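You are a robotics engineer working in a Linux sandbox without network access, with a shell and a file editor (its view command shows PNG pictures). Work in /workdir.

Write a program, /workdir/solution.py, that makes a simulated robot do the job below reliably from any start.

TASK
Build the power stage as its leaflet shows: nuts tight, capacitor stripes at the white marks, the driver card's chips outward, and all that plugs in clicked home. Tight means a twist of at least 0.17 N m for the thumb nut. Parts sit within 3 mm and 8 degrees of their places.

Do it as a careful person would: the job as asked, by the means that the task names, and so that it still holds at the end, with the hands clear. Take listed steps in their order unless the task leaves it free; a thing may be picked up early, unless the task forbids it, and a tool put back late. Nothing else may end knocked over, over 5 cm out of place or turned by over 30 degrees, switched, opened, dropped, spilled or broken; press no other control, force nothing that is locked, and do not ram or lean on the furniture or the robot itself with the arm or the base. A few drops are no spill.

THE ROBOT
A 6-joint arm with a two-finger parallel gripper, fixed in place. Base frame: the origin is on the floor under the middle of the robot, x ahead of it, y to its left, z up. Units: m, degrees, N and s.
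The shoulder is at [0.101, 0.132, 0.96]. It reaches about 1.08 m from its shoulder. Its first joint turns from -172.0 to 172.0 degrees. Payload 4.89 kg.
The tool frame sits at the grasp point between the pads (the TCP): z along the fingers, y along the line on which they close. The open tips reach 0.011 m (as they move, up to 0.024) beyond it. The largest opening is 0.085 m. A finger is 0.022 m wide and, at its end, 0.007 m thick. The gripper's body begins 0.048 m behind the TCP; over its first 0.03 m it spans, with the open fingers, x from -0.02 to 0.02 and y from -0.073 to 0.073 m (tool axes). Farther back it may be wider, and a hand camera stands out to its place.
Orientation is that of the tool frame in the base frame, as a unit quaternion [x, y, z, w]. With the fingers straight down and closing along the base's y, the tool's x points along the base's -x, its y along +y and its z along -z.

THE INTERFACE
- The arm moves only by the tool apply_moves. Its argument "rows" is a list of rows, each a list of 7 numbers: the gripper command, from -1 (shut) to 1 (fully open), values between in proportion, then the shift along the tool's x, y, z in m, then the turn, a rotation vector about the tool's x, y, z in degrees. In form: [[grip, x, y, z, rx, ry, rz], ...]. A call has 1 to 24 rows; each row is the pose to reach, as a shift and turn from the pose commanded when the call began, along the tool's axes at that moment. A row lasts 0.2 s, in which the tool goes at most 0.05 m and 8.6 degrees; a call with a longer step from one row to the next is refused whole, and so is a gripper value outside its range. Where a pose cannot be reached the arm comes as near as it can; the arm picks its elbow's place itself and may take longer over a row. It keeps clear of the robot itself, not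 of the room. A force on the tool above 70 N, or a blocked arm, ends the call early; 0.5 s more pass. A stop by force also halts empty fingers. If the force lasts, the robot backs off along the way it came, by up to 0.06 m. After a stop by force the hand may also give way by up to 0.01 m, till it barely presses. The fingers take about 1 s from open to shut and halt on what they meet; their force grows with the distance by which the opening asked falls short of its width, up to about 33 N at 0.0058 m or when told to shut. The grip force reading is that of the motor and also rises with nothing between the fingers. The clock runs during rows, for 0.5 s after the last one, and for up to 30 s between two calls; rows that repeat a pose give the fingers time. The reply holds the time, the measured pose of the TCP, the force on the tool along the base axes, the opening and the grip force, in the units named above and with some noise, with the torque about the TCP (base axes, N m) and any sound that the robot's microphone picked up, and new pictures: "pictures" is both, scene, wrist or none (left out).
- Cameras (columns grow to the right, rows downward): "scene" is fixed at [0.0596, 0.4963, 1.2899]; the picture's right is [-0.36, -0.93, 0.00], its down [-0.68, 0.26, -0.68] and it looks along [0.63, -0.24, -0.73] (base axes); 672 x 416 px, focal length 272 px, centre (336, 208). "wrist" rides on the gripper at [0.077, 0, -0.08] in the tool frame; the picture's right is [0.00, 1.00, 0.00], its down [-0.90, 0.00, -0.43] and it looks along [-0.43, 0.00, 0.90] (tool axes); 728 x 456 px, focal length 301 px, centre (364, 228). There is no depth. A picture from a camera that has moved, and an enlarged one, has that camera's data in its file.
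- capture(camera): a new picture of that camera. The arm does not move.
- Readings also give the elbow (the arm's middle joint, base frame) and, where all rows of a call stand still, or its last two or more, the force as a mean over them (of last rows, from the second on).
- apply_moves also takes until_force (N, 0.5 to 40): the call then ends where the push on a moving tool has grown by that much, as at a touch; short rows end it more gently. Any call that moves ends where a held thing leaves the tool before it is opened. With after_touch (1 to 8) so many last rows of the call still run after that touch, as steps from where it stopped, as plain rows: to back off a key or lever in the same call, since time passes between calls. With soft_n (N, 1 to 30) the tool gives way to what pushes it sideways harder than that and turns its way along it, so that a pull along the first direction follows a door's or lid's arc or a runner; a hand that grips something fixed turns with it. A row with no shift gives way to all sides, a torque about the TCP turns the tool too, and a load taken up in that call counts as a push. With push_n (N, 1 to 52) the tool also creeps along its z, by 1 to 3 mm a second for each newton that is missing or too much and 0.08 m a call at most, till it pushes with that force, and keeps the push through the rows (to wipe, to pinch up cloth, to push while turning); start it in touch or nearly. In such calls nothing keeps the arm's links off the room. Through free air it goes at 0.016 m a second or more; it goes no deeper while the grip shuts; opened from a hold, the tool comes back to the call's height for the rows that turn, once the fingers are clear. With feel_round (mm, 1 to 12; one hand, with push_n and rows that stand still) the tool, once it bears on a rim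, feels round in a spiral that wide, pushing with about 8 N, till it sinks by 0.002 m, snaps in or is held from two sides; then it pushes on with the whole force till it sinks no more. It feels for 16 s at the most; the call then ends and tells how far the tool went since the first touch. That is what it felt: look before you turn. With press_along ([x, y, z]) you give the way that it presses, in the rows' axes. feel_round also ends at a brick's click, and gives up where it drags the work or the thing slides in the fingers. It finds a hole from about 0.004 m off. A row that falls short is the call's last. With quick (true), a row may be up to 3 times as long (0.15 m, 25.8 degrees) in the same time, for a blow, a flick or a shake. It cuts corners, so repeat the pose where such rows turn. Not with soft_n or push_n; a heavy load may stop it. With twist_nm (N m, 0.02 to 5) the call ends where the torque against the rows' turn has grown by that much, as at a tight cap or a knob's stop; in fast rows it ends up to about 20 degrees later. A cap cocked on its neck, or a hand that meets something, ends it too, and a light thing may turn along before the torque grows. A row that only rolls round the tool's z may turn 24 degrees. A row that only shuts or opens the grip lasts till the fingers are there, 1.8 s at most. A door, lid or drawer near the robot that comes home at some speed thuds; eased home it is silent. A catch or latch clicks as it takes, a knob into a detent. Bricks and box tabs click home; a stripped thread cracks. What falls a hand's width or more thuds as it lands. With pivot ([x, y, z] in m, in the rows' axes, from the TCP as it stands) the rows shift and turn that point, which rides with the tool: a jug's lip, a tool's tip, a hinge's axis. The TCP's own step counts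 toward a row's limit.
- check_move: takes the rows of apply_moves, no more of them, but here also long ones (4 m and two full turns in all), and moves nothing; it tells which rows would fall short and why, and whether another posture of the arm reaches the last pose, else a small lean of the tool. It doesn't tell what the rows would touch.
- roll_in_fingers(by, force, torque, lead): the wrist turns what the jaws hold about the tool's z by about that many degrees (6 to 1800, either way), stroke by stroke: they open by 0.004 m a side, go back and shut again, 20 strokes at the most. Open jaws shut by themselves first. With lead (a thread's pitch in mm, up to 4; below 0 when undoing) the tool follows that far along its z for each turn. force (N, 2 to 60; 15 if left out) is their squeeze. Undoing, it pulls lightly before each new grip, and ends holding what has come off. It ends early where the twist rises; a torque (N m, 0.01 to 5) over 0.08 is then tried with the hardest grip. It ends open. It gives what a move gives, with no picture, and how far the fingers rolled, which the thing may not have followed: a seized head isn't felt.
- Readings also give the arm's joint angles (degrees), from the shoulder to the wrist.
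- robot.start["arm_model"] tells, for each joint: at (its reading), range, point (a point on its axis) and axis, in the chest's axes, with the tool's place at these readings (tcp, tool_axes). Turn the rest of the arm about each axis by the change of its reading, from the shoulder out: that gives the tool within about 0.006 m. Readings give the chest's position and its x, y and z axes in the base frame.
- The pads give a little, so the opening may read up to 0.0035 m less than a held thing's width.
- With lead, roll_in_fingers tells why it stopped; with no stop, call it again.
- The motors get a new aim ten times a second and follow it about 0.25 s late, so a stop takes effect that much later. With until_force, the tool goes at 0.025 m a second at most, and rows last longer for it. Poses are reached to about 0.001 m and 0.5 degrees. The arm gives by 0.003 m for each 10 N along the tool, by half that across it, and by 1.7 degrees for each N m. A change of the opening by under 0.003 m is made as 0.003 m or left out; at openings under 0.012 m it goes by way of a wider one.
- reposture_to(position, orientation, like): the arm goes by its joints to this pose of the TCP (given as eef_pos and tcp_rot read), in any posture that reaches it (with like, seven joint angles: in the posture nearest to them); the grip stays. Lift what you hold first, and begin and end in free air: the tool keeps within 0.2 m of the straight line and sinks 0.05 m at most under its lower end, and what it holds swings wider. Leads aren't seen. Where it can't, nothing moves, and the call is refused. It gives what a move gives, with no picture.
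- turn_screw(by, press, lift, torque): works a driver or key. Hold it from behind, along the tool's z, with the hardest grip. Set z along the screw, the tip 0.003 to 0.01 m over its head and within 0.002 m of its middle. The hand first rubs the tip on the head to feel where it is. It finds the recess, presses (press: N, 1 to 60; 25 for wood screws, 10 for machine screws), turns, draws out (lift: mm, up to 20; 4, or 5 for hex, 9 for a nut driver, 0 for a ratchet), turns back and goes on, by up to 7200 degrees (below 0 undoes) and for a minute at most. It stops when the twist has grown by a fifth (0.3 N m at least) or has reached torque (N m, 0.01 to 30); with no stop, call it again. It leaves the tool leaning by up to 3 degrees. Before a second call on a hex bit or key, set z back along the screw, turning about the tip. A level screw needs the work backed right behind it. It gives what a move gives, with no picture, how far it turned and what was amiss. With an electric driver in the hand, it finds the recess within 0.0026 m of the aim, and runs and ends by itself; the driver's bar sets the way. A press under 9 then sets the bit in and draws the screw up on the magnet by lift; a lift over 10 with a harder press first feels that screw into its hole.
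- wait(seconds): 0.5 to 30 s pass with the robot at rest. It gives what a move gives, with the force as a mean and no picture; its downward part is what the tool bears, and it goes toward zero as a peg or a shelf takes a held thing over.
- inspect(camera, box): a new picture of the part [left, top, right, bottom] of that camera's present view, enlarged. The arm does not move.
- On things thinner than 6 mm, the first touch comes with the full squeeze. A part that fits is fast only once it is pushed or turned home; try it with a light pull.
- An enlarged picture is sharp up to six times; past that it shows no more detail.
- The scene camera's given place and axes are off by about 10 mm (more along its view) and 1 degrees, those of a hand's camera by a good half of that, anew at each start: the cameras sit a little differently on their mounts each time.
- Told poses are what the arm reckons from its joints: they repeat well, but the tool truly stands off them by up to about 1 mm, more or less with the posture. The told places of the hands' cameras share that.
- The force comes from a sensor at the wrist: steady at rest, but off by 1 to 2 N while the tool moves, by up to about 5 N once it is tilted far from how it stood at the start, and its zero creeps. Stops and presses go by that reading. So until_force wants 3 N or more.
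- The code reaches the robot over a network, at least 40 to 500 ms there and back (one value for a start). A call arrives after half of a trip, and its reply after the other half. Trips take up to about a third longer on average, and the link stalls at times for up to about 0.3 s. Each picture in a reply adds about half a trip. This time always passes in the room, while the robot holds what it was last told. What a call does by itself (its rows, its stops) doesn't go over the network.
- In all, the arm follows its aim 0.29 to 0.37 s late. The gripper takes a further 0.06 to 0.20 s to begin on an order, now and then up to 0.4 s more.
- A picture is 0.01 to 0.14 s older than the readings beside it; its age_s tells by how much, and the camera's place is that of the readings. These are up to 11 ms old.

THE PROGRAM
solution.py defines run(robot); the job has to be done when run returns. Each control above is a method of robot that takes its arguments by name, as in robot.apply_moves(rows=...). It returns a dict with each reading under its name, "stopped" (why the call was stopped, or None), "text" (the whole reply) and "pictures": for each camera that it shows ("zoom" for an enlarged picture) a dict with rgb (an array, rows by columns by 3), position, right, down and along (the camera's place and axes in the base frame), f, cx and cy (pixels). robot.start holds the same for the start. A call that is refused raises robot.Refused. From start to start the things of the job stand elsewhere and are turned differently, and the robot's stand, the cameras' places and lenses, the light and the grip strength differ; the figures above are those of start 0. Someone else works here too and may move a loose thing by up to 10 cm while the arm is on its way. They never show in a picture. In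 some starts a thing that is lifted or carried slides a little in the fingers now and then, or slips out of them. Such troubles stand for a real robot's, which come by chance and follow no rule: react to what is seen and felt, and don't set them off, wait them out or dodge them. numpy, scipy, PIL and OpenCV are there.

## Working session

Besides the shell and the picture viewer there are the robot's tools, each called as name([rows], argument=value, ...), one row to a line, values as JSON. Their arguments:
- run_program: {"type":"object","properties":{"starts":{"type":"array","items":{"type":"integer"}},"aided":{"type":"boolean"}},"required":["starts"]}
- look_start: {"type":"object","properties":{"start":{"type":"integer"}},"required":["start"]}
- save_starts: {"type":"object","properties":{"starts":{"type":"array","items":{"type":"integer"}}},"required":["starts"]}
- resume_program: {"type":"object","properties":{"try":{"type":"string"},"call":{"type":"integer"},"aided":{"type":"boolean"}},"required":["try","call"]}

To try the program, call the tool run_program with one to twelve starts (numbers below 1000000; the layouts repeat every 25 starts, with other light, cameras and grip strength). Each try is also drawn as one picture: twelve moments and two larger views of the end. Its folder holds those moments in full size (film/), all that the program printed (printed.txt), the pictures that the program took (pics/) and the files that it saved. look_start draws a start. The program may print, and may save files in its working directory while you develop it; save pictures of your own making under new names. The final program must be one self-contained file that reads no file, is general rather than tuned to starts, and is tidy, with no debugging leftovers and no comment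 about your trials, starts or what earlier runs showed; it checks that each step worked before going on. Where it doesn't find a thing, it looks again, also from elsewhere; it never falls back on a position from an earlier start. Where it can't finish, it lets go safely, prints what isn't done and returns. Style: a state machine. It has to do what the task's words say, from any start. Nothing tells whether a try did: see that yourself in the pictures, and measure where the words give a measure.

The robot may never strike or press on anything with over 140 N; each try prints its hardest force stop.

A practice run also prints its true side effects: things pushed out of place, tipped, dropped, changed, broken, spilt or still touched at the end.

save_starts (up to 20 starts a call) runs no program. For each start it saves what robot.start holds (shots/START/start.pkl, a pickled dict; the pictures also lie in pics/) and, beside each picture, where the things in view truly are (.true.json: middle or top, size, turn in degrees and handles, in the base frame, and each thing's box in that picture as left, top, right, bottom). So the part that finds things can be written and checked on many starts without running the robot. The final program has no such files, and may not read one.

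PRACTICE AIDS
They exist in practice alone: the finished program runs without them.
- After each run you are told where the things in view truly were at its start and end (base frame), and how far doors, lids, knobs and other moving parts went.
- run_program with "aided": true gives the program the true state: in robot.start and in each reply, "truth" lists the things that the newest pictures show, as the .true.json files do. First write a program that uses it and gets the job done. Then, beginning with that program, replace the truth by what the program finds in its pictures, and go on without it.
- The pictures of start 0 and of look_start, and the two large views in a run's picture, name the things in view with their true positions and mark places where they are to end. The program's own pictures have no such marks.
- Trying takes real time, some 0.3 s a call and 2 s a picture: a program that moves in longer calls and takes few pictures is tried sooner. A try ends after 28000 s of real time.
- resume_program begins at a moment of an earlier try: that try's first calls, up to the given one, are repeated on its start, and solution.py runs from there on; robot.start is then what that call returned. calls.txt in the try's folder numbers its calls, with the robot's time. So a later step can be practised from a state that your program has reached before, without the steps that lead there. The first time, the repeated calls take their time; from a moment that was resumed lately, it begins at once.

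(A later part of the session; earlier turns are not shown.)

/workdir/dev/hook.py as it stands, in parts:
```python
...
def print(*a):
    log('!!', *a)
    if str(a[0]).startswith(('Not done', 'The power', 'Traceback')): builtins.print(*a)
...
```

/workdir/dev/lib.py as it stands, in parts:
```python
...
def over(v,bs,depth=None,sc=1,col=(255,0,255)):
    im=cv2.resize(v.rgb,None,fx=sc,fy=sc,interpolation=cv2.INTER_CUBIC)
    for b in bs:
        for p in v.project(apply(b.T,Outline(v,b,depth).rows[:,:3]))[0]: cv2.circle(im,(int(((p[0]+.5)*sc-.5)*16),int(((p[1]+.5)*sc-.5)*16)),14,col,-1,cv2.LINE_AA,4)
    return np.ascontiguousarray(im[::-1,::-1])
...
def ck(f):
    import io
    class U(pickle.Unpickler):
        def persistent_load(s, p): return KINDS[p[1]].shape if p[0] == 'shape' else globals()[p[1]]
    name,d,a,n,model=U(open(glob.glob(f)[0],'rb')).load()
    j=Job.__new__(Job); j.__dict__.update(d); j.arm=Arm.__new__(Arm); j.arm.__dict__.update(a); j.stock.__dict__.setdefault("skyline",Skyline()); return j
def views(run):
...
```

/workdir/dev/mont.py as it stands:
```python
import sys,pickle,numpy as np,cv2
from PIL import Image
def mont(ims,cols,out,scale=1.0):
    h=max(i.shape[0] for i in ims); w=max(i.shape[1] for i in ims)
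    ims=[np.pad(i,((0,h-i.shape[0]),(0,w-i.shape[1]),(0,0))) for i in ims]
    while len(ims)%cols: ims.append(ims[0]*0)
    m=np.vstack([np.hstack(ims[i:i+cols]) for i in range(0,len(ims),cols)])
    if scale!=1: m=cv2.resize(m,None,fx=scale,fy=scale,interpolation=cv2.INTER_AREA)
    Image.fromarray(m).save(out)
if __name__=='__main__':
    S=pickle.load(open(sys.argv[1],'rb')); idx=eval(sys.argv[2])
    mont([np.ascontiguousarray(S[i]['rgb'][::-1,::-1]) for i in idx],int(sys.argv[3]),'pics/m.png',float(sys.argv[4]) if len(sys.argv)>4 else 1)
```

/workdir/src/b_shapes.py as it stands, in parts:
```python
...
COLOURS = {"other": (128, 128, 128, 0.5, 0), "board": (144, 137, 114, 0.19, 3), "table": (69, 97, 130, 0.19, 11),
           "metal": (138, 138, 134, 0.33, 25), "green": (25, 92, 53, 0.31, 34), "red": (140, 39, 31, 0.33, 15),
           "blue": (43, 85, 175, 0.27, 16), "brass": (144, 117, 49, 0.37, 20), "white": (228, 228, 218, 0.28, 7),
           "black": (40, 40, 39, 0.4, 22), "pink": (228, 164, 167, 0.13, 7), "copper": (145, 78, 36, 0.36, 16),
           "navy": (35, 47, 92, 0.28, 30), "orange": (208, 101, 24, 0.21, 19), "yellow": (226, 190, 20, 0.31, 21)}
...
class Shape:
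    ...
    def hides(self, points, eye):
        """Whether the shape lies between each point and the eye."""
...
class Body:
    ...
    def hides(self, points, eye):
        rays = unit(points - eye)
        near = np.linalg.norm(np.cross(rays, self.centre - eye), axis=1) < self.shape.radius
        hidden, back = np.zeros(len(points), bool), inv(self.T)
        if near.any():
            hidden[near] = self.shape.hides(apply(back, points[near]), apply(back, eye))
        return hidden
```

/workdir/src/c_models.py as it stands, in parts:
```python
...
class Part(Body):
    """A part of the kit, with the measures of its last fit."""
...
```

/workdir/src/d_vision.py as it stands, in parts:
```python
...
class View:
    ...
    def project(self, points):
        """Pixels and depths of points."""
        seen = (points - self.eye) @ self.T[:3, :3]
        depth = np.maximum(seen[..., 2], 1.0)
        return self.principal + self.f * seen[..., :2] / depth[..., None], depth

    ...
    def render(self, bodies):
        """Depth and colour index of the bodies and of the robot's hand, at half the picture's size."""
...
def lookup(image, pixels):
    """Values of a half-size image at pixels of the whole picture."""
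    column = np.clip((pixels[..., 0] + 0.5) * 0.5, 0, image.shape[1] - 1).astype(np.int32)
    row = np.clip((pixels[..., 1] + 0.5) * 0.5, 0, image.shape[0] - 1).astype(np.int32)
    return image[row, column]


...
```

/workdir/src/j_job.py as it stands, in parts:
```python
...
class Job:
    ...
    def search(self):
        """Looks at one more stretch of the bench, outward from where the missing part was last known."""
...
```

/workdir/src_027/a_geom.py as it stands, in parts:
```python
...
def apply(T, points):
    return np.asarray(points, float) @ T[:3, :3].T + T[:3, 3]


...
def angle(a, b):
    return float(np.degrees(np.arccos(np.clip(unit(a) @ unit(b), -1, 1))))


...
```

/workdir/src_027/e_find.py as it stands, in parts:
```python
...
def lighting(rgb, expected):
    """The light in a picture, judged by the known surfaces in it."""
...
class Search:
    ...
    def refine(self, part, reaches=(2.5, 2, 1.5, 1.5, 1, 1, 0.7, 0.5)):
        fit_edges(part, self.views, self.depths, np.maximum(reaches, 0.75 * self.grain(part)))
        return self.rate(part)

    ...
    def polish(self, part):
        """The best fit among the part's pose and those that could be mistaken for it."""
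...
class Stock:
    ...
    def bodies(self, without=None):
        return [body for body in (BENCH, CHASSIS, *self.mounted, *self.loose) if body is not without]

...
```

run_program(starts=[50,51,52,54,55,56,58,60])

```text
start 50: the program ran to its end; ended at 2468 s after 790 calls; force stops 0; side effects: none; picture: runs/049_start50/film.png
truly, at the start (base frame, m): pink insulator plate middle [0.507, 0.762, 0.759], turned -45.0 degrees; white switching module middle [0.404, 0.652, 0.769], turned -41.0 degrees; pink insulator plate middle [0.454, 0.815, 0.759], turned -45.0 degrees; white switching module middle [0.295, 0.697, 0.769], turned -146.0 degrees; small square fan middle [0.348, 0.786, 0.78], turned -37.0 degrees; thumb nut middle [0.411, 0.526, 0.76], turned -86.0 degrees; thumb nut middle [0.479, 0.521, 0.77], turned -45.0 degrees; thumb nut middle [0.514, 0.486, 0.77], turned -45.0 degrees; thumb nut middle [0.569, 0.464, 0.76], turned -121.0 degrees; red bus bar middle [0.663, 0.373, 0.766], turned -45.0 degrees; blue bus bar middle [0.631, 0.341, 0.766], turned -45.0 degrees; striped capacitor middle [0.769, 0.286, 0.768], turned -153.0 degrees; striped capacitor middle [0.765, 0.176, 0.767], turned -60.0 degrees; striped capacitor middle [0.933, 0.233, 0.768], turned 131.0 degrees; main transformer middle [0.909, 0.114, 0.762], turned -132.0 degrees; orange start relay middle [0.882, 0.179, 0.761], turned 39.0 degrees
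truly, at the end (base frame, m): pink insulator plate middle [0.639, 0.574, 0.797], turned -45.0 degrees; white switching module middle [0.638, 0.574, 0.817], turned -45.0 degrees; pink insulator plate middle [0.596, 0.616, 0.797], turned 135.0 degrees; white switching module middle [0.597, 0.617, 0.817], turned -45.0 degrees; small square fan middle [0.554, 0.659, 0.786], turned -45.0 degrees; thumb nut middle [0.61, 0.546, 0.823], turned -172.0 degrees; thumb nut middle [0.624, 0.645, 0.823], turned -45.0 degrees; thumb nut middle [0.667, 0.602, 0.823], turned -67.0 degrees; thumb nut middle [0.568, 0.588, 0.823], turned 153.0 degrees; red bus bar middle [0.647, 0.582, 0.835], turned -45.0 degrees; blue bus bar middle [0.63, 0.565, 0.835], turned -45.0 degrees; striped capacitor middle [0.755, 0.525, 0.793], turned -47.0 degrees; striped capacitor middle [0.721, 0.491, 0.793], turned -46.0 degrees; striped capacitor middle [0.687, 0.457, 0.793], turned -47.0 degrees; main transformer middle [0.804, 0.473, 0.796], turned -45.0 degrees; orange start relay middle [0.764, 0.434, 0.783], turned -44.0 degrees
The power stage is built.

start 51: the program ran to its end; ended at 1466 s after 622 calls; force stops 0; side effects: none; picture: runs/049_start51/film.png
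truly, at the start (base frame, m): pink insulator plate middle [0.507, 0.691, 0.759], turned -45.0 degrees; white switching module middle [0.341, 0.571, 0.769], turned -145.0 degrees; pink insulator plate middle [0.454, 0.744, 0.759], turned -45.0 degrees; white switching module middle [0.266, 0.658, 0.769], turned 145.0 degrees; small square fan middle [0.41, 0.818, 0.78], turned -89.0 degrees; thumb nut middle [0.404, 0.496, 0.76], turned -102.0 degrees; thumb nut middle [0.456, 0.455, 0.76], turned -106.0 degrees; thumb nut middle [0.479, 0.385, 0.756], turned -133.0 degrees; thumb nut middle [0.568, 0.405, 0.76], turned 10.0 degrees; red bus bar middle [0.662, 0.302, 0.766], turned -45.0 degrees; blue bus bar middle [0.631, 0.27, 0.766], turned -45.0 degrees; striped capacitor middle [0.698, 0.164, 0.767], turned 119.0 degrees; striped capacitor middle [0.79, 0.146, 0.775], turned -10.0 degrees; striped capacitor middle [0.871, 0.107, 0.768], turned 175.0 degrees; main transformer middle [0.825, 0.253, 0.778], turned -33.0 degrees; orange start relay middle [0.801, 0.065, 0.761], turned -65.0 degrees
truly, at the end (base frame, m): pink insulator plate middle [0.637, 0.504, 0.797], turned -45.0 degrees; white switching module middle [0.341, 0.571, 0.769], turned -145.0 degrees; pink insulator plate middle [0.595, 0.546, 0.797], turned -45.0 degrees; white switching module middle [0.598, 0.517, 0.817], turned 137.0 degrees; small square fan middle [0.554, 0.589, 0.786], turned -45.0 degrees; thumb nut middle [0.404, 0.496, 0.76], turned -102.0 degrees; thumb nut middle [0.456, 0.455, 0.76], turned -106.0 degrees; thumb nut middle [0.477, 0.386, 0.756], turned 177.0 degrees; thumb nut middle [0.568, 0.405, 0.76], turned 10.0 degrees; red bus bar middle [0.662, 0.302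, 0.766], turned -45.0 degrees; blue bus bar middle [0.631, 0.27, 0.766], turned -45.0 degrees; striped capacitor middle [0.72, 0.421, 0.793], turned -46.0 degrees; striped capacitor middle [0.754, 0.455, 0.793], turned -47.0 degrees; striped capacitor middle [0.687, 0.387, 0.793], turned -47.0 degrees; main transformer middle [0.803, 0.403, 0.796], turned -45.0 degrees; orange start relay middle [0.764, 0.364, 0.783], turned -46.0 degrees
The power stage is built.

start 52: the program ran to its end; ended at 2843 s after 1109 calls; force stops 0; side effects: ps nut0 on the floor; picture: runs/049_start52/film.png
truly, at the start (base frame, m): pink insulator plate middle [0.436, 0.691, 0.759], turned -45.0 degrees; white switching module middle [0.344, 0.557, 0.769], turned -58.0 degrees; pink insulator plate middle [0.383, 0.744, 0.759], turned -45.0 degrees; white switching module middle [0.246, 0.626, 0.769], turned 27.0 degrees; small square fan middle [0.253, 0.724, 0.78], turned 180.0 degrees; thumb nut middle [0.343, 0.435, 0.755], turned -110.0 degrees; thumb nut middle [0.408, 0.45, 0.77], turned -45.0 degrees; thumb nut middle [0.443, 0.415, 0.77], turned -45.0 degrees; thumb nut middle [0.557, 0.343, 0.762], turned -80.0 degrees; red bus bar middle [0.634, 0.25, 0.762], turned -48.0 degrees; blue bus bar middle [0.56, 0.27, 0.766], turned -45.0 degrees; striped capacitor middle [0.631, 0.175, 0.768], turned -159.0 degrees; striped capacitor middle [0.773, 0.134, 0.768], turned 123.0 degrees; striped capacitor middle [0.877, 0.079, 0.758], turned -51.0 degrees; main transformer middle [0.727, 0.24, 0.772], turned -50.0 degrees; orange start relay middle [0.73, 0.095, 0.761], turned -132.0 degrees
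truly, at the end (base frame, m): pink insulator plate middle [0.568, 0.504, 0.797], turned -45.0 degrees; white switching module middle [0.568, 0.504, 0.817], turned -45.0 degrees; pink insulator plate middle [0.525, 0.546, 0.797], turned -44.0 degrees; white switching module middle [0.525, 0.546, 0.817], turned 135.0 degrees; small square fan middle [0.481, 0.588, 0.786], turned 135.0 degrees; thumb nut middle [0.553, 0.574, 0.823], turned -57.0 degrees; thumb nut middle [0.595, 0.532, 0.823], turned -52.0 degrees; thumb nut middle [0.539, 0.475, 0.823], turned -141.0 degrees; red bus bar middle [0.576, 0.512, 0.835], turned 135.0 degrees; blue bus bar middle [0.559, 0.495, 0.835], turned 135.0 degrees; striped capacitor middle [0.65, 0.421, 0.793], turned -47.0 degrees; striped capacitor middle [0.684, 0.455, 0.793], turned -47.0 degrees; striped capacitor middle [0.616, 0.387, 0.793], turned -46.0 degrees; main transformer middle [0.733, 0.403, 0.796], turned 135.0 degrees; orange start relay middle [0.693, 0.363, 0.783], turned 136.0 degrees; green driver card middle [0.658, 0.328, 0.794], turned -45.0 degrees
The power stage is built.

start 54: the program ran to its end; ended at 2039 s after 642 calls; force stops 0; side effects: none; picture: runs/049_start54/film.png
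truly, at the start (base frame, m): pink insulator plate middle [0.401, 0.726, 0.759], turned -45.0 degrees; white switching module middle [0.298, 0.617, 0.769], turned -41.0 degrees; pink insulator plate middle [0.348, 0.779, 0.759], turned -45.0 degrees; white switching module middle [0.249, 0.666, 0.769], turned -51.0 degrees; small square fan middle [0.159, 0.771, 0.752], turned -13.0 degrees; thumb nut middle [0.378, 0.634, 0.76], turned 89.0 degrees; thumb nut middle [0.373, 0.486, 0.77], turned -45.0 degrees; thumb nut middle [0.425, 0.457, 0.76], turned -144.0 degrees; thumb nut middle [0.408, 0.396, 0.759], turned -151.0 degrees; red bus bar middle [0.556, 0.337, 0.766], turned -45.0 degrees; blue bus bar middle [0.525, 0.305, 0.766], turned -45.0 degrees; striped capacitor middle [0.684, 0.289, 0.768], turned -89.0 degrees; striped capacitor middle [0.684, 0.181, 0.775], turned -10.0 degrees; striped capacitor middle [0.752, 0.126, 0.768], turned -125.0 degrees; main transformer middle [0.793, 0.078, 0.767], turned 168.0 degrees; orange start relay middle [0.828, 0.217, 0.761], turned 169.0 degrees
truly, at the end (base frame, m): pink insulator plate middle [0.49, 0.581, 0.797], turned 135.0 degrees; white switching module middle [0.489, 0.581, 0.817], turned 135.0 degrees; pink insulator plate middle [0.532, 0.539, 0.797], turned -45.0 degrees; white switching module middle [0.532, 0.539, 0.817], turned -45.0 degrees; small square fan middle [0.448, 0.624, 0.786], turned -45.0 degrees; thumb nut middle [0.461, 0.553, 0.823], turned 40.0 degrees; thumb nut middle [0.56, 0.567, 0.823], turned 86.0 degrees; thumb nut middle [0.518, 0.61, 0.823], turned 158.0 degrees; thumb nut middle [0.503, 0.511, 0.823], turned -177.0 degrees; red bus bar middle [0.54, 0.547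, 0.835], turned -45.0 degrees; blue bus bar middle [0.523, 0.53, 0.835], turned -45.0 degrees; striped capacitor middle [0.614, 0.456, 0.793], turned -45.0 degrees; striped capacitor middle [0.648, 0.49, 0.793], turned -46.0 degrees; striped capacitor middle [0.58, 0.422, 0.793], turned -46.0 degrees; main transformer middle [0.697, 0.438, 0.796], turned -45.0 degrees; orange start relay middle [0.657, 0.398, 0.783], turned -45.0 degrees
The power stage is built.

start 55: the program ran to its end; ended at 1512 s after 598 calls; force stops 0; side effects: none; picture: runs/049_start55/film.png
truly, at the start (base frame, m): pink insulator plate middle [0.472, 0.655, 0.759], turned -45.0 degrees; white switching module middle [0.362, 0.511, 0.769], turned -91.0 degrees; pink insulator plate middle [0.419, 0.709, 0.759], turned -45.0 degrees; white switching module middle [0.343, 0.626, 0.769], turned -60.0 degrees; small square fan middle [0.243, 0.675, 0.77], turned -47.0 degrees; thumb nut middle [0.408, 0.45, 0.77], turned -45.0 degrees; thumb nut middle [0.476, 0.436, 0.76], turned 120.0 degrees; thumb nut middle [0.505, 0.397, 0.76], turned 134.0 degrees; thumb nut middle [0.544, 0.329, 0.76], turned -112.0 degrees; red bus bar middle [0.627, 0.267, 0.766], turned -45.0 degrees; blue bus bar middle [0.578, 0.22, 0.759], turned 119.0 degrees; striped capacitor middle [0.743, 0.207, 0.767], turned 161.0 degrees; striped capacitor middle [0.803, 0.172, 0.767], turned 127.0 degrees; striped capacitor middle [0.926, 0.162, 0.767], turned 76.0 degrees; main transformer middle [0.841, 0.002, 0.762], turned -144.0 degrees; orange start relay middle [0.844, 0.078, 0.761], turned 140.0 degrees
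truly, at the end (base frame, m): pink insulator plate middle [0.603, 0.468, 0.797], turned -45.0 degrees; white switching module middle [0.436, 0.499, 0.771], turned -147.0 degrees; pink insulator plate middle [0.561, 0.51, 0.797], turned -45.0 degrees; white switching module middle [0.603, 0.468, 0.817], turned -45.0 degrees; small square fan middle [0.243, 0.675, 0.77], turned -47.0 degrees; thumb nut middle [0.368, 0.535, 0.76], turned -180.0 degrees; thumb nut middle [0.459, 0.43, 0.76], turned -173.0 degrees; thumb nut middle [0.508, 0.4, 0.76], turned 79.0 degrees; thumb nut middle [0.547, 0.327, 0.76], turned -57.0 degrees; red bus bar middle [0.627, 0.267, 0.766], turned -45.0 degrees; blue bus bar middle [0.578, 0.219, 0.759], turned 119.0 degrees; striped capacitor middle [0.719, 0.419, 0.793], turned -47.0 degrees; striped capacitor middle [0.685, 0.385, 0.793], turned -46.0 degrees; striped capacitor middle [0.651, 0.351, 0.793], turned -47.0 degrees; main transformer middle [0.768, 0.368, 0.796], turned 135.0 degrees; orange start relay middle [0.728, 0.328, 0.783], turned 135.0 degrees
The power stage is built.

start 56: the program ran to its end; ended at 2720 s after 1022 calls; force stops 0; side effects: none; picture: runs/049_start56/film.png
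truly, at the start (base frame, m): pink insulator plate middle [0.436, 0.691, 0.759], turned -45.0 degrees; white switching module middle [0.334, 0.581, 0.769], turned -41.0 degrees; pink insulator plate middle [0.383, 0.744, 0.759], turned -45.0 degrees; white switching module middle [0.284, 0.631, 0.769], turned -51.0 degrees; small square fan middle [0.222, 0.726, 0.777], turned -166.0 degrees; thumb nut middle [0.378, 0.535, 0.76], turned 175.0 degrees; thumb nut middle [0.425, 0.477, 0.76], turned -91.0 degrees; thumb nut middle [0.443, 0.415, 0.77], turned -45.0 degrees; thumb nut middle [0.493, 0.383, 0.76], turned -106.0 degrees; red bus bar middle [0.592, 0.302, 0.766], turned -45.0 degrees; blue bus bar middle [0.52, 0.262, 0.756], turned -83.0 degrees; striped capacitor middle [0.627, 0.102, 0.758], turned -127.0 degrees; striped capacitor middle [0.72, 0.146, 0.775], turned -10.0 degrees; striped capacitor middle [0.844, 0.041, 0.758], turned -79.0 degrees; main transformer middle [0.774, 0.275, 0.772], turned 15.0 degrees; orange start relay middle [0.73, 0.205, 0.761], turned 138.0 degrees
truly, at the end (base frame, m): pink insulator plate middle [0.525, 0.545, 0.797], turned -45.0 degrees; white switching module middle [0.525, 0.545, 0.817], turned -45.0 degrees; pink insulator plate middle [0.568, 0.503, 0.797], turned 135.0 degrees; white switching module middle [0.568, 0.503, 0.817], turned -45.0 degrees; small square fan middle [0.483, 0.588, 0.786], turned -45.0 degrees; thumb nut middle [0.553, 0.574, 0.823], turned 128.0 degrees; thumb nut middle [0.497, 0.517, 0.823], turned -5.0 degrees; thumb nut middle [0.596, 0.531, 0.823], turned -83.0 degrees; thumb nut middle [0.539, 0.475, 0.823], turned 2.0 degrees; red bus bar middle [0.576, 0.512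, 0.835], turned -45.0 degrees; blue bus bar middle [0.559, 0.495, 0.835], turned -45.0 degrees; striped capacitor middle [0.616, 0.386, 0.793], turned -47.0 degrees; striped capacitor middle [0.683, 0.454, 0.793], turned -46.0 degrees; striped capacitor middle [0.65, 0.42, 0.793], turned -47.0 degrees; main transformer middle [0.733, 0.403, 0.796], turned -46.0 degrees; orange start relay middle [0.693, 0.363, 0.783], turned 134.0 degrees
The power stage is built.

start 58: the program ran to its end; ended at 2528 s after 864 calls; force stops 0; side effects: none; picture: runs/049_start58/film.png
truly, at the start (base frame, m): pink insulator plate middle [0.472, 0.797, 0.759], turned -45.0 degrees; white switching module middle [0.369, 0.687, 0.769], turned -41.0 degrees; pink insulator plate middle [0.419, 0.85, 0.759], turned -45.0 degrees; white switching module middle [0.32, 0.737, 0.769], turned -51.0 degrees; small square fan middle [0.298, 0.812, 0.78], turned -99.0 degrees; thumb nut middle [0.374, 0.591, 0.76], turned -106.0 degrees; thumb nut middle [0.456, 0.582, 0.76], turned -169.0 degrees; thumb nut middle [0.479, 0.521, 0.77], turned -45.0 degrees; thumb nut middle [0.527, 0.455, 0.76], turned -124.0 degrees; red bus bar middle [0.627, 0.408, 0.766], turned -45.0 degrees; blue bus bar middle [0.595, 0.376, 0.766], turned -45.0 degrees; striped capacitor middle [0.826, 0.457, 0.768], turned 77.0 degrees; striped capacitor middle [0.88, 0.362, 0.768], turned -12.0 degrees; striped capacitor middle [0.925, 0.319, 0.768], turned 180.0 degrees; main transformer middle [0.839, 0.121, 0.762], turned -18.0 degrees; orange start relay middle [0.898, 0.207, 0.756], turned 63.0 degrees
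truly, at the end (base frame, m): pink insulator plate middle [0.603, 0.609, 0.797], turned -45.0 degrees; white switching module middle [0.602, 0.609, 0.817], turned -45.0 degrees; pink insulator plate middle [0.56, 0.651, 0.797], turned 135.0 degrees; white switching module middle [0.56, 0.652, 0.817], turned -45.0 degrees; small square fan middle [0.518, 0.694, 0.786], turned -45.0 degrees; thumb nut middle [0.631, 0.638, 0.823], turned -82.0 degrees; thumb nut middle [0.589, 0.68, 0.823], turned 165.0 degrees; thumb nut middle [0.532, 0.623, 0.823], turned -118.0 degrees; thumb nut middle [0.574, 0.581, 0.823], turned 135.0 degrees; red bus bar middle [0.611, 0.618, 0.835], turned -45.0 degrees; blue bus bar middle [0.594, 0.601, 0.835], turned -45.0 degrees; striped capacitor middle [0.685, 0.527, 0.793], turned -46.0 degrees; striped capacitor middle [0.651, 0.493, 0.793], turned -46.0 degrees; striped capacitor middle [0.719, 0.561, 0.793], turned -46.0 degrees; main transformer middle [0.768, 0.509, 0.796], turned 135.0 degrees; orange start relay middle [0.729, 0.469, 0.783], turned -45.0 degrees
The power stage is built.

start 60: the program ran to its end; ended at 2066 s after 685 calls; force stops 0; side effects: none; picture: runs/049_start60/film.png
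truly, at the start (base frame, m): pink insulator plate middle [0.507, 0.762, 0.759], turned -45.0 degrees; white switching module middle [0.404, 0.652, 0.769], turned -41.0 degrees; pink insulator plate middle [0.454, 0.815, 0.759], turned -45.0 degrees; white switching module middle [0.314, 0.683, 0.769], turned 177.0 degrees; small square fan middle [0.348, 0.786, 0.78], turned -37.0 degrees; thumb nut middle [0.418, 0.582, 0.76], turned 10.0 degrees; thumb nut middle [0.479, 0.521, 0.77], turned -45.0 degrees; thumb nut middle [0.514, 0.486, 0.77], turned -45.0 degrees; thumb nut middle [0.553, 0.434, 0.76], turned 54.0 degrees; red bus bar middle [0.662, 0.373, 0.766], turned -45.0 degrees; blue bus bar middle [0.631, 0.341, 0.766], turned -45.0 degrees; striped capacitor middle [0.744, 0.299, 0.767], turned -117.0 degrees; striped capacitor middle [0.789, 0.188, 0.767], turned 163.0 degrees; striped capacitor middle [0.832, 0.139, 0.767], turned 145.0 degrees; main transformer middle [0.801, 0.338, 0.772], turned -30.0 degrees; orange start relay middle [0.959, 0.234, 0.761], turned 71.0 degrees
truly, at the end (base frame, m): pink insulator plate middle [0.638, 0.574, 0.797], turned -44.0 degrees; white switching module middle [0.595, 0.617, 0.817], turned -45.0 degrees; pink insulator plate middle [0.595, 0.618, 0.797], turned -45.0 degrees; white switching module middle [0.638, 0.575, 0.817], turned 135.0 degrees; small square fan middle [0.553, 0.659, 0.802], turned -45.0 degrees; thumb nut middle [0.567, 0.589, 0.823], turned -8.0 degrees; thumb nut middle [0.623, 0.645, 0.823], turned -39.0 degrees; thumb nut middle [0.666, 0.603, 0.823], turned 100.0 degrees; thumb nut middle [0.609, 0.546, 0.823], turned -111.0 degrees; red bus bar middle [0.646, 0.583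, 0.835], turned -45.0 degrees; blue bus bar middle [0.629, 0.566, 0.835], turned 135.0 degrees; striped capacitor middle [0.686, 0.458, 0.793], turned -47.0 degrees; striped capacitor middle [0.754, 0.526, 0.793], turned -47.0 degrees; striped capacitor middle [0.72, 0.492, 0.793], turned -46.0 degrees; main transformer middle [0.803, 0.474, 0.796], turned -45.0 degrees; orange start relay middle [0.763, 0.434, 0.783], turned -45.0 degrees
The power stage is built.
```

```bash
cd /workdir; for s in 50 51 52 54 55 56 58 60; do echo "== $s drops $(grep -c '!! DROP' runs/049_start$s/log.txt)"; grep -n '^!!' runs/049_start$s/log.txt | grep -v "dropped on purpose" | cut -c1-130 | awk '{k=$0; sub(/^[0-9]+:/,"",k); if(k!=p) print; p=k}' | head -40; done
```

```text
== 50 drops 6
40:!! DROP plate ('travel', 1) [-105.    1.   94.]
123:!! LIFT: the part slipped in the fingers
199:!! DROP nut ('travel', 0.3827575519858949) [-33. -84. 142.]
253:!! DROP nut ('travel', 0.9503274655114697) [-269.  -59.   61.]
365:!! ALIGN: the part slipped in the fingers
449:!! DROP capacitor ('travel', 0.37242130921345384) [237. -81. 133.]
507:!! DROP capacitor ('travel', 1) [ 72. -48.  76.]
592:!! DROP relay ('travel', 1) [143. -10.  66.]
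729:!! The power stage is built.
== 51 drops 5
18:!! DROP plate ('travel', 0.8875201349512474) [-45.   0. 112.]
53:!! The module is not where it was.
80:!! DROP module ('travel', 0.7836309866925004) [-85. -19. 119.]
158:!! The module is not where it was.
209:!! GIVE UP module
333:!! DROP relay ('travel', 0.6931616678781679) [ 387. -142.   54.]
420:!! DROP transformer ('travel', 1) [143.  46.  78.]
469:!! DROP card ('travel', 1) [143. -60.  80.]
533:!! The power stage is built.
== 52 drops 11
42:!! DROP plate ('settle', 1) [-106.    0.   86.]
86:!! DROP module ('travel', 0.7192013841563324) [-178.  -39.  119.]
163:!! DROP nut ('settle', 1) [-105.   40.   90.]
192:!! DROP nut ('travel', 0.7239847176375562) [-66. -76. 174.]
254:!! DROP nut ('travel', 0.45422317093346865) [-38. -81. 172.]
283:!! The nut is not where it was.
393:!! GIVE UP nut
431:!! DROP red bar ('travel', 1) [-45.  12. 121.]
480:!! The nut is not where it was.
498:!! DROP blue bar ('travel', 1) [-46. -12. 122.]
646:!! DROP capacitor ('travel', 1) [72.  2. 76.]
712:!! DROP capacitor ('travel', 0.6988341329987966) [417. -75.  81.]
783:!! DROP relay ('travel', 1) [143. -10.  66.]
890:!! DROP fan ('travel', 1) [-165.    1.   93.]
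955:!! The power stage is built.
== 54 drops 2
63:!! ALIGN: the part slipped in the fingers
225:!! DROP nut ('travel', 0.37656413644319153) [-199.  -44.  132.]
349:!! SET_DOWN: the part slipped in the fingers
485:!! DROP transformer ('travel', 0.2716696992778143) [ 454. -136.   58.]
613:!! The power stage is built.
== 55 drops 5
20:!! DROP plate ('settle', 1) [-45.   0.  83.]
64:!! DROP module ('travel', 0.6321288194554588) [-111.  -45.  119.]
116:!! The module does not show where it should.
143:!! The module is not where it was.
152:!! The module does not show where it should.
169:!! GIVE UP module
195:!! DROP capacitor ('travel', 0.674000629148609) [120.   0. 104.]
268:!! DROP capacitor ('settle', 1) [73.  0. 69.]
370:!! DROP relay ('travel', 0.9738291620550672) [143. -10.  79.]
471:!! The module does not show where it should.
523:!! GIVE UP fan
534:!! The power stage is built.
== 56 drops 9
66:!! DROP plate ('settle', 1) [-106.    0.   74.]
97:!! DROP module ('travel', 0.15596061582697932) [-264. -111.   93.]
192:!! DROP nut ('travel', 0.9042039910724667) [-46.  39. 139.]
260:!! DROP nut ('travel', 0.46979903633745534) [-185.  -86.   80.]
463:!! DROP blue bar ('travel', 0.6317191681068621) [-171.  -68.  137.]
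578:!! DROP capacitor ('travel', 0.6514001330379319) [152. -30. 135.]
683:!! DROP relay ('travel', 0.8112247382163328) [327. -91.  88.]
756:!! DROP transformer ('settle', 1) [143.  47.  67.]
826:!! DROP fan ('settle', 1) [-164.    0.   82.]
888:!! The power stage is built.
== 58 drops 9
20:!! DROP plate ('settle', 1) [-45.   0.  73.]
86:!! DROP module ('travel', 0.8196552283048458) [-136.  -14.  118.]
131:!! DROP nut ('settle', 1) [-45.  40.  94.]
203:!! DROP nut ('settle', 1) [-105.   39.   96.]
306:!! DROP red bar ('settle', 1) [-45.  12. 107.]
391:!! DROP capacitor ('travel', 0.5243946884124165) [273. -89.  79.]
531:!! DROP capacitor ('travel', 0.3572643478857218) [285. -74. 135.]
644:!! DROP transformer ('travel', 0.8801255755911102) [143.  46. 118.]
714:!! DROP fan ('settle', 1) [-165.   -0.   85.]
775:!! The power stage is built.
== 60 drops 5
42:!! DROP plate ('settle', 1) [-104.    0.   79.]
88:!! DROP module ('settle', 1) [-105.    1.   99.]
199:!! DROP nut ('settle', 1) [-105.  -40.   96.]
482:!! DROP transformer ('settle', 1) [144.  46.  62.]
550:!! DROP fan ('travel', 1) [-165.   -0.   92.]
562:!! The fan does not show where it should.
609:!! GIVE UP fan
627:!! The power stage is built.
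```

```bash
cd /workdir && sed -n '44,130p;150,165p;200,210p' runs/049_start51/log.txt | cut -c1-260 | grep -v "apply_moves {'until_force': \(7\|15\|10\)}"
```

```text
   offset [-0.25  0.19  0.15]
   settle x2 err [-0.    0.02  0.04] 0.20
#64 t148 INSERT plate
   #65 apply_moves {'until_force': 6} p[-105.43    1.22   69.36] F[ 0.57 -0.    0.9 ] w38.1  
   let go at [-105.5     0.36   50.1 ] r[  -0.2    -0.27 -179.83]
#67 t155 CHECK plate
   seen plate #68 ok d[-0.2   0.47  0.26] r0.5 e0.75 c2.93 a4.85
#68 t155 CHOOSE plate
#68 t155 LOCATE module
!! The module is not where it was.
#72 t162 CHOOSE module
#72 t162 LOCATE module
!! The module is not where it was.
#76 t174 CHOOSE module
#76 t174 SEARCH module
    transformer [265. -46.  28.] 1; card [310.  60.  27.] 4; capacitor [ 317. -146.   26.] 1; capacitor [ 401. -116.   15.] 92; capacitor [ 237. -198.   17.] 91; module [-418. -153.   20.] 1; red bar [ 115. -126.   16.] 1; blue bar [ 115. -170.   17.] 1; fan [
#80 t186 CHOOSE module
#80 t186 SEARCH module
    transformer [265. -46.  28.] 1; card [310.  60.  27.] 4; capacitor [ 317. -146.   26.] 1; capacitor [ 401. -116.   15.] 92; capacitor [ 237. -198.   17.] 91; module [-418. -152.   18.] 1; red bar [ 115. -126.   16.] 1; blue bar [ 115. -170.   17.] 1; fan [
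#84 t199 CHOOSE module
#84 t199 SEARCH module
    transformer [265. -46.  28.] 1; card [310.  60.  27.] 4; capacitor [ 317. -146.   26.] 1; capacitor [ 401. -116.   15.] 92; capacitor [ 237. -198.   17.] 91; module [-418. -152.   18.] 1; red bar [ 115. -126.   16.] 1; blue bar [ 115. -170.   17.] 1; fan [
#88 t210 CHOOSE module
#88 t210 SEARCH module
    transformer [265. -46.  28.] 1; card [310.  60.  27.] 4; capacitor [ 317. -146.   26.] 1; capacitor [ 401. -116.   15.] 92; capacitor [ 237. -198.   17.] 91; module [-418. -152.   18.] 1; red bar [ 115. -126.   16.] 1; blue bar [ 115. -170.   17.] 1; fan [
#92 t218 CHOOSE module
#92 t218 LOCATE module
   module [-417.98 -152.67   19.67] tilt 0.2 e0.65 c0.97 -> w33 o47 0>0 cost 0 goal [-45.   0.  48.]
#96 t225 GRASP module
   seen module #98 ok d[-0.21  0.2   0.08] r0.0 e0.75 c1.55 a1.45
   w33.0 held [ 0. -0. -0.] r[0. 0. 0.] at [-418.2  -152.47   19.75]
#102 t240 LIFT module
#103 t242 ALIGN module
!! DROP module ('travel', 0.7836309866925004) [-85. -19. 119.]
!! ALIGN: dropped on purpose
#108 t251 RECOVER module
#110 t255 CHOOSE module
#110 t255 SEARCH module
    transformer [265. -46.  28.] 1; card [310.  60.  27.] 4; capacitor [ 317. -146.   26.] 1; capacitor [ 401. -116.   15.] 92; capacitor [ 237. -198.   17.] 91; red bar [ 115. -126.   16.] 1; blue bar [ 115. -170.   17.] 1; fan [-429.   63.   30.] 1; relay [ 
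#114 t261 CHOOSE module
#114 t261 SEARCH module
    transformer [265. -46.  28.] 1; card [310.  60.  27.] 4; capacitor [ 317. -146.   26.] 1; capacitor [ 401. -116.   15.] 92; capacitor [ 237. -198.   17.] 91; red bar [ 115. -126.   16.] 1; blue bar [ 115. -170.   17.] 1; fan [-429.   63.   30.] 1; relay [ 
#118 t269 CHOOSE module
#118 t269 SEARCH module
    transformer [265. -46.  28.] 1; card [310.  60.  27.] 4; capacitor [ 317. -146.   26.] 1; capacitor [ 401. -116.   15.] 92; capacitor [ 237. -198.   17.] 91; red bar [ 115. -126.   16.] 1; blue bar [ 115. -170.   17.] 1; fan [-429.   63.   30.] 1; relay [ 
#122 t280 CHOOSE module
#122 t280 SEARCH module
    transformer [265. -46.  28.] 1; card [310.  60.  27.] 4; capacitor [ 317. -146.   26.] 1; capacitor [ 401. -116.   15.] 92; capacitor [ 237. -198.   17.] 91; red bar [ 115. -126.   16.] 1; blue bar [ 115. -170.   17.] 1; fan [-429.   63.   30.] 1; relay [ 
#126 t289 CHOOSE module
#126 t289 SEARCH module
    transformer [265. -46.  28.] 1; card [310.  60.  27.] 4; capacitor [ 317. -146.   26.] 1; capacitor [ 401. -116.   15.] 92; capacitor [ 237. -198.   17.] 91; red bar [ 115. -126.   16.] 1; blue bar [ 115. -170.   17.] 1; fan [-429.   63.   30.] 1; relay [ 
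#130 t297 CHOOSE module
#130 t297 SEARCH module
    transformer [265. -46.  28.] 1; card [310.  60.  27.] 4; capacitor [ 317. -146.   26.] 1; capacitor [ 404. -115.   15.] 90; capacitor [ 237. -198.   17.] 91; red bar [ 115. -125.   16.] 1; blue bar [ 115. -170.   16.] 0; fan [-429.   63.   30.] 1; relay [ 
#134 t306 CHOOSE module
#134 t306 SEARCH module
    transformer [265. -46.  28.] 1; card [310.  60.  27.] 4; capacitor [ 317. -146.   26.] 1; capacitor [ 404. -115.   15.] 90; capacitor [ 237. -198.   17.] 91; red bar [ 115. -125.   16.] 1; blue bar [ 115. -170.   16.] 0; fan [-429.   63.   30.] 1; relay [ 
#138 t316 CHOOSE module
#138 t316 SEARCH module
    transformer [265. -46.  28.] 0; card [310.  61.  26.] 4; capacitor [ 317. -146.   26.] 1; capacitor [ 237. -198.   17.] 91; red bar [ 115. -125.   16.] 1; blue bar [ 115. -170.   16.] 0; fan [-429.   63.   30.] 1; relay [ 381. -197.   11.] 97; nut [-205. -
#142 t328 CHOOSE module
#142 t328 SEARCH module
    transformer [265. -46.  28.] 0; card [310.  61.  26.] 4; capacitor [ 317. -146.   26.] 1; capacitor [ 237. -198.   17.] 91; red bar [ 115. -125.   16.] 1; blue bar [ 115. -170.   16.] 0; fan [-428.   63.   30.] 0; relay [ 381. -197.   11.] 97; nut [-205. -
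#146 t339 CHOOSE module
#146 t339 SEARCH module
    transformer [265. -45.  27.] 1; card [310.  61.  26.] 4; capacitor [ 316. -146.   25.] 1; capacitor [ 238. -199.   15.] 90; red bar [ 115. -125.   16.] 1; blue bar [ 115. -170.   16.] 0; fan [-428.   63.   30.] 0; relay [ 381. -196.   11.] 90; nut [-205. -
#150 t349 CHOOSE module
#150 t349 SEARCH module
    transformer [265. -45.  27.] 1; card [310.  61.  26.] 4; capacitor [ 316. -146.   25.] 1; capacitor [ 238. -199.   15.] 90; red bar [ 115. -125.   16.] 1; blue bar [ 115. -170.   16.] 0; fan [-429.   64.   31.] 1; relay [ 381. -196.   11.] 90; nut [-205. -
#154 t362 CHOOSE module
#154 t362 SEARCH module
    transformer [265. -45.  27.] 1; card [310.  61.  26.] 4; capacitor [ 316. -146.   25.] 1; capacitor [ 238. -199.   15.] 90; red bar [ 115. -125.   16.] 1; blue bar [ 115. -170.   16.] 0; fan [-429.   64.   31.] 1; relay [ 381. -196.   11.] 90; nut [-205. -
#158 t375 CHOOSE module
#158 t375 SEARCH module
    transformer [265. -45.  27.] 1; card [310.  61.  26.] 4; capacitor [ 316. -146.   25.] 1; capacitor [ 238. -199.   15.] 90; red bar [ 115. -125.   16.] 1; blue bar [ 115. -170.   16.] 0; fan [-429.   64.   31.] 1; relay [ 381. -196.   11.] 90; nut [-205. -
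#162 t386 CHOOSE module
#162 t386 SEARCH module
    transformer [265. -45.  27.] 1; card [310.  61.  26.] 4; capacitor [ 316. -146.   25.] 1; capacitor [ 234. -198.   15.] 88; red bar [ 115. -125.   16.] 1; blue bar [ 115. -170.   16.] 0; fan [-429.   64.   31.] 1; relay [ 381. -197.   11.] 92; nut [-205. -
#167 t398 CHOOSE module
#167 t398 SEARCH module
    transformer [265. -45.  27.] 1; card [310.  61.  26.] 4; capacitor [ 316. -146.   25.] 1; capacitor [ 234. -198.   15.] 88; red bar [ 115. -125.   16.] 1; blue bar [ 115. -170.   16.] 0; fan [-429.   64.   31.] 1; relay [ 381. -197.   11.] 92; nut [-205. -
#171 t411 CHOOSE module
#171 t411 SEARCH module
#200 t489 CHOOSE module
#200 t489 SEARCH module
    transformer [266. -45.  27.] 0; capacitor [ 316. -146.   25.] 1; capacitor [ 242. -201.   15.] 91; red bar [ 115. -126.   16.] 1; blue bar [ 115. -171.   16.] 0; fan [-429.   63.   30.] 1; relay [ 381. -197.   11.] 92; nut [-206. -170.    9.] 76; nut [ -74
#204 t497 CHOOSE module
#204 t497 SEARCH module
    transformer [266. -45.  27.] 0; capacitor [ 316. -146.   25.] 1; capacitor [ 242. -201.   15.] 91; red bar [ 115. -126.   16.] 1; blue bar [ 115. -171.   16.] 0; fan [-429.   63.   30.] 1; relay [ 381. -197.   11.] 92; nut [-206. -170.   10.] 78; nut [ -74
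#208 t507 CHOOSE module
#208 t507 LOCATE module
!! The module is not where it was.
#212 t519 CHOOSE module
#212 t519 LOCATE module
!! The module is not where it was.
#216 t530 CHOOSE module
#216 t530 SEARCH module
    transformer [265. -46.  27.] 1; capacitor [ 316. -146.   25.] 1; capacitor [ 242. -201.   15.] 91; red bar [ 115. -126.   16.] 1; blue bar [ 115. -171.   16.] 0; fan [-429.   63.   30.] 1; relay [ 381. -197.   11.] 92; nut [-206. -170.   10.] 78; nut [ -74
#220 t543 CHOOSE module
!! The module is not where it was.
#269 t667 CHOOSE module
#269 t667 SEARCH module
    transformer [265. -46.  29.] 2; capacitor [ 315. -146.   25.] 1; capacitor [ 237. -198.   17.] 90; red bar [ 115. -126.   16.] 1; blue bar [ 115. -171.   16.] 1; fan [-428.   63.   31.] 1; relay [ 381. -196.   10.] 89; nut [-205. -170.   10.] 78; nut [ -71
#273 t677 CHOOSE module
#273 t677 SEARCH module
    transformer [265. -46.  29.] 2; capacitor [ 315. -146.   25.] 1; capacitor [ 237. -198.   17.] 90; red bar [ 115. -126.   16.] 1; blue bar [ 115. -171.   16.] 1; fan [-429.   63.   31.] 1; relay [ 381. -196.   10.] 89; nut [-205. -170.   10.] 78; nut [ -71
#277 t686 CHOOSE module
#277 t686 LOCATE module
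!! GIVE UP module
#277 t686 CHOOSE 
```

```bash
cd /workdir && cat > dev/t_loc.py <<'EOF'
"""t_loc.py run call : repeats a LOCATE offline"""
exec(open('/workdir/dev/lib.py').read())
run,n=sys.argv[1],int(sys.argv[2])
V=views(run); ns=[k for k in sorted(V.keys()) if k>n][:2]; vs=[V[k] for k in ns]
j=ck(f'runs/{run}/ck{n:04d}.pkl'); old=j.part; print(old.kind,old.centre,old.edges,old.colour)
j.stock.loose.remove(old); s=j.stock.search(old.kind,vs)
f=s.polish(s.refine(Part(old.kind, old.T), (4, 3, 3, 2, 1.5, 1, 1, 0.7, 0.5)))
print(f.centre,angle(f.T[:3,2],Z),f.edges,f.colour,f.area/f.shape.least_area,f.sunk,f.plain)
ims=[over(v,[f],e.depth) for v,e in zip(vs,s.evidence)]
for v,e in zip(vs,s.evidence):
    rgb=cv2.resize(v.rgb,e.depth.shape[::-1],interpolation=cv2.INTER_AREA); print('light',lighting(rgb,v.render(j.stock.bodies())[1]))
    pts,nor,col,ar=f.shape.skin; P=apply(f.T,pts); vis=~f.hides(P+0.1*nor@f.T[:3,:3].T,v.eye); px=v.project(P)[0]
    for c in np.unique(col):
        for name,m in (('top',nor[:,2]>0.9),('side',abs(nor[:,2])<0.1)):
            k=vis&(col==c)&m
            if k.any(): print('  ',list(COLOURS)[c],name,k.sum(),np.median(lookup(rgb,px[k]),axis=0),lookup(e.gain[...,c],px[k]).mean().round(2))
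Image.fromarray(np.hstack(ims)).save('pics/m.png')
EOF
python3 dev/t_loc.py 049_start51 72;python3 dev/t_loc.py 049_start51 68
```

```text
module [-302.772 -161.88    20.26 ] 0.7133477330207825 0.41853967768745043
[-302.597 -161.935   19.876] 0.6456861441117145 0.6259210109710693 0.3903632297036044 3.098621 False False
light [1.69  1.676 1.676]
   metal top 56 [253.5 249.  232.5] -0.06
   metal side 44 [163.  154.  131.5] -1.39
   brass top 2 [234. 204. 134.] 3.0
   brass side 33 [210. 181. 109.] 1.84
   white top 68 [255. 255. 255.] 2.04
   white side 87 [234. 226. 208.] -1.19
light [1.713 1.709 1.711]
   metal top 62 [255. 255. 254.] 0.67
   metal side 43 [157. 147. 116.] -2.26
   brass top 2 [255. 255. 246.] -1.19
   brass side 30 [218.5 185.  110. ] 1.96
   white top 66 [255. 255. 255.] 2.08
   white side 87 [237. 229. 208.] -1.53
module [-302.219 -162.115   21.522] 0.6041710376739502 1.8437987778567138
[-302.766 -161.88    20.256] 0.3879416276349985 0.7134672403335571 0.2884017204097167 3.304517 False False
light [1.635 1.625 1.628]
   metal top 73 [241. 239. 228.] -0.08
   metal side 43 [139. 130. 111.] -1.85
   brass top 2 [228.5 190.5  97. ] 3.0
   brass side 31 [192. 171.  96.] 1.45
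   white top 69 [255. 255. 255.] 1.99
   white side 86 [229.5 222.  202. ] -1.47
light [1.77  1.773 1.784]
   metal top 67 [241. 236. 224.] -0.48
   metal side 46 [210. 204. 187.] -1.17
   brass top 2 [255.  240.5 134. ] 3.0
   brass side 33 [210. 178. 121.] 2.13
   white top 63 [255. 255. 255.] 1.57
   white side 84 [239.  233.  213.5] -0.49
```

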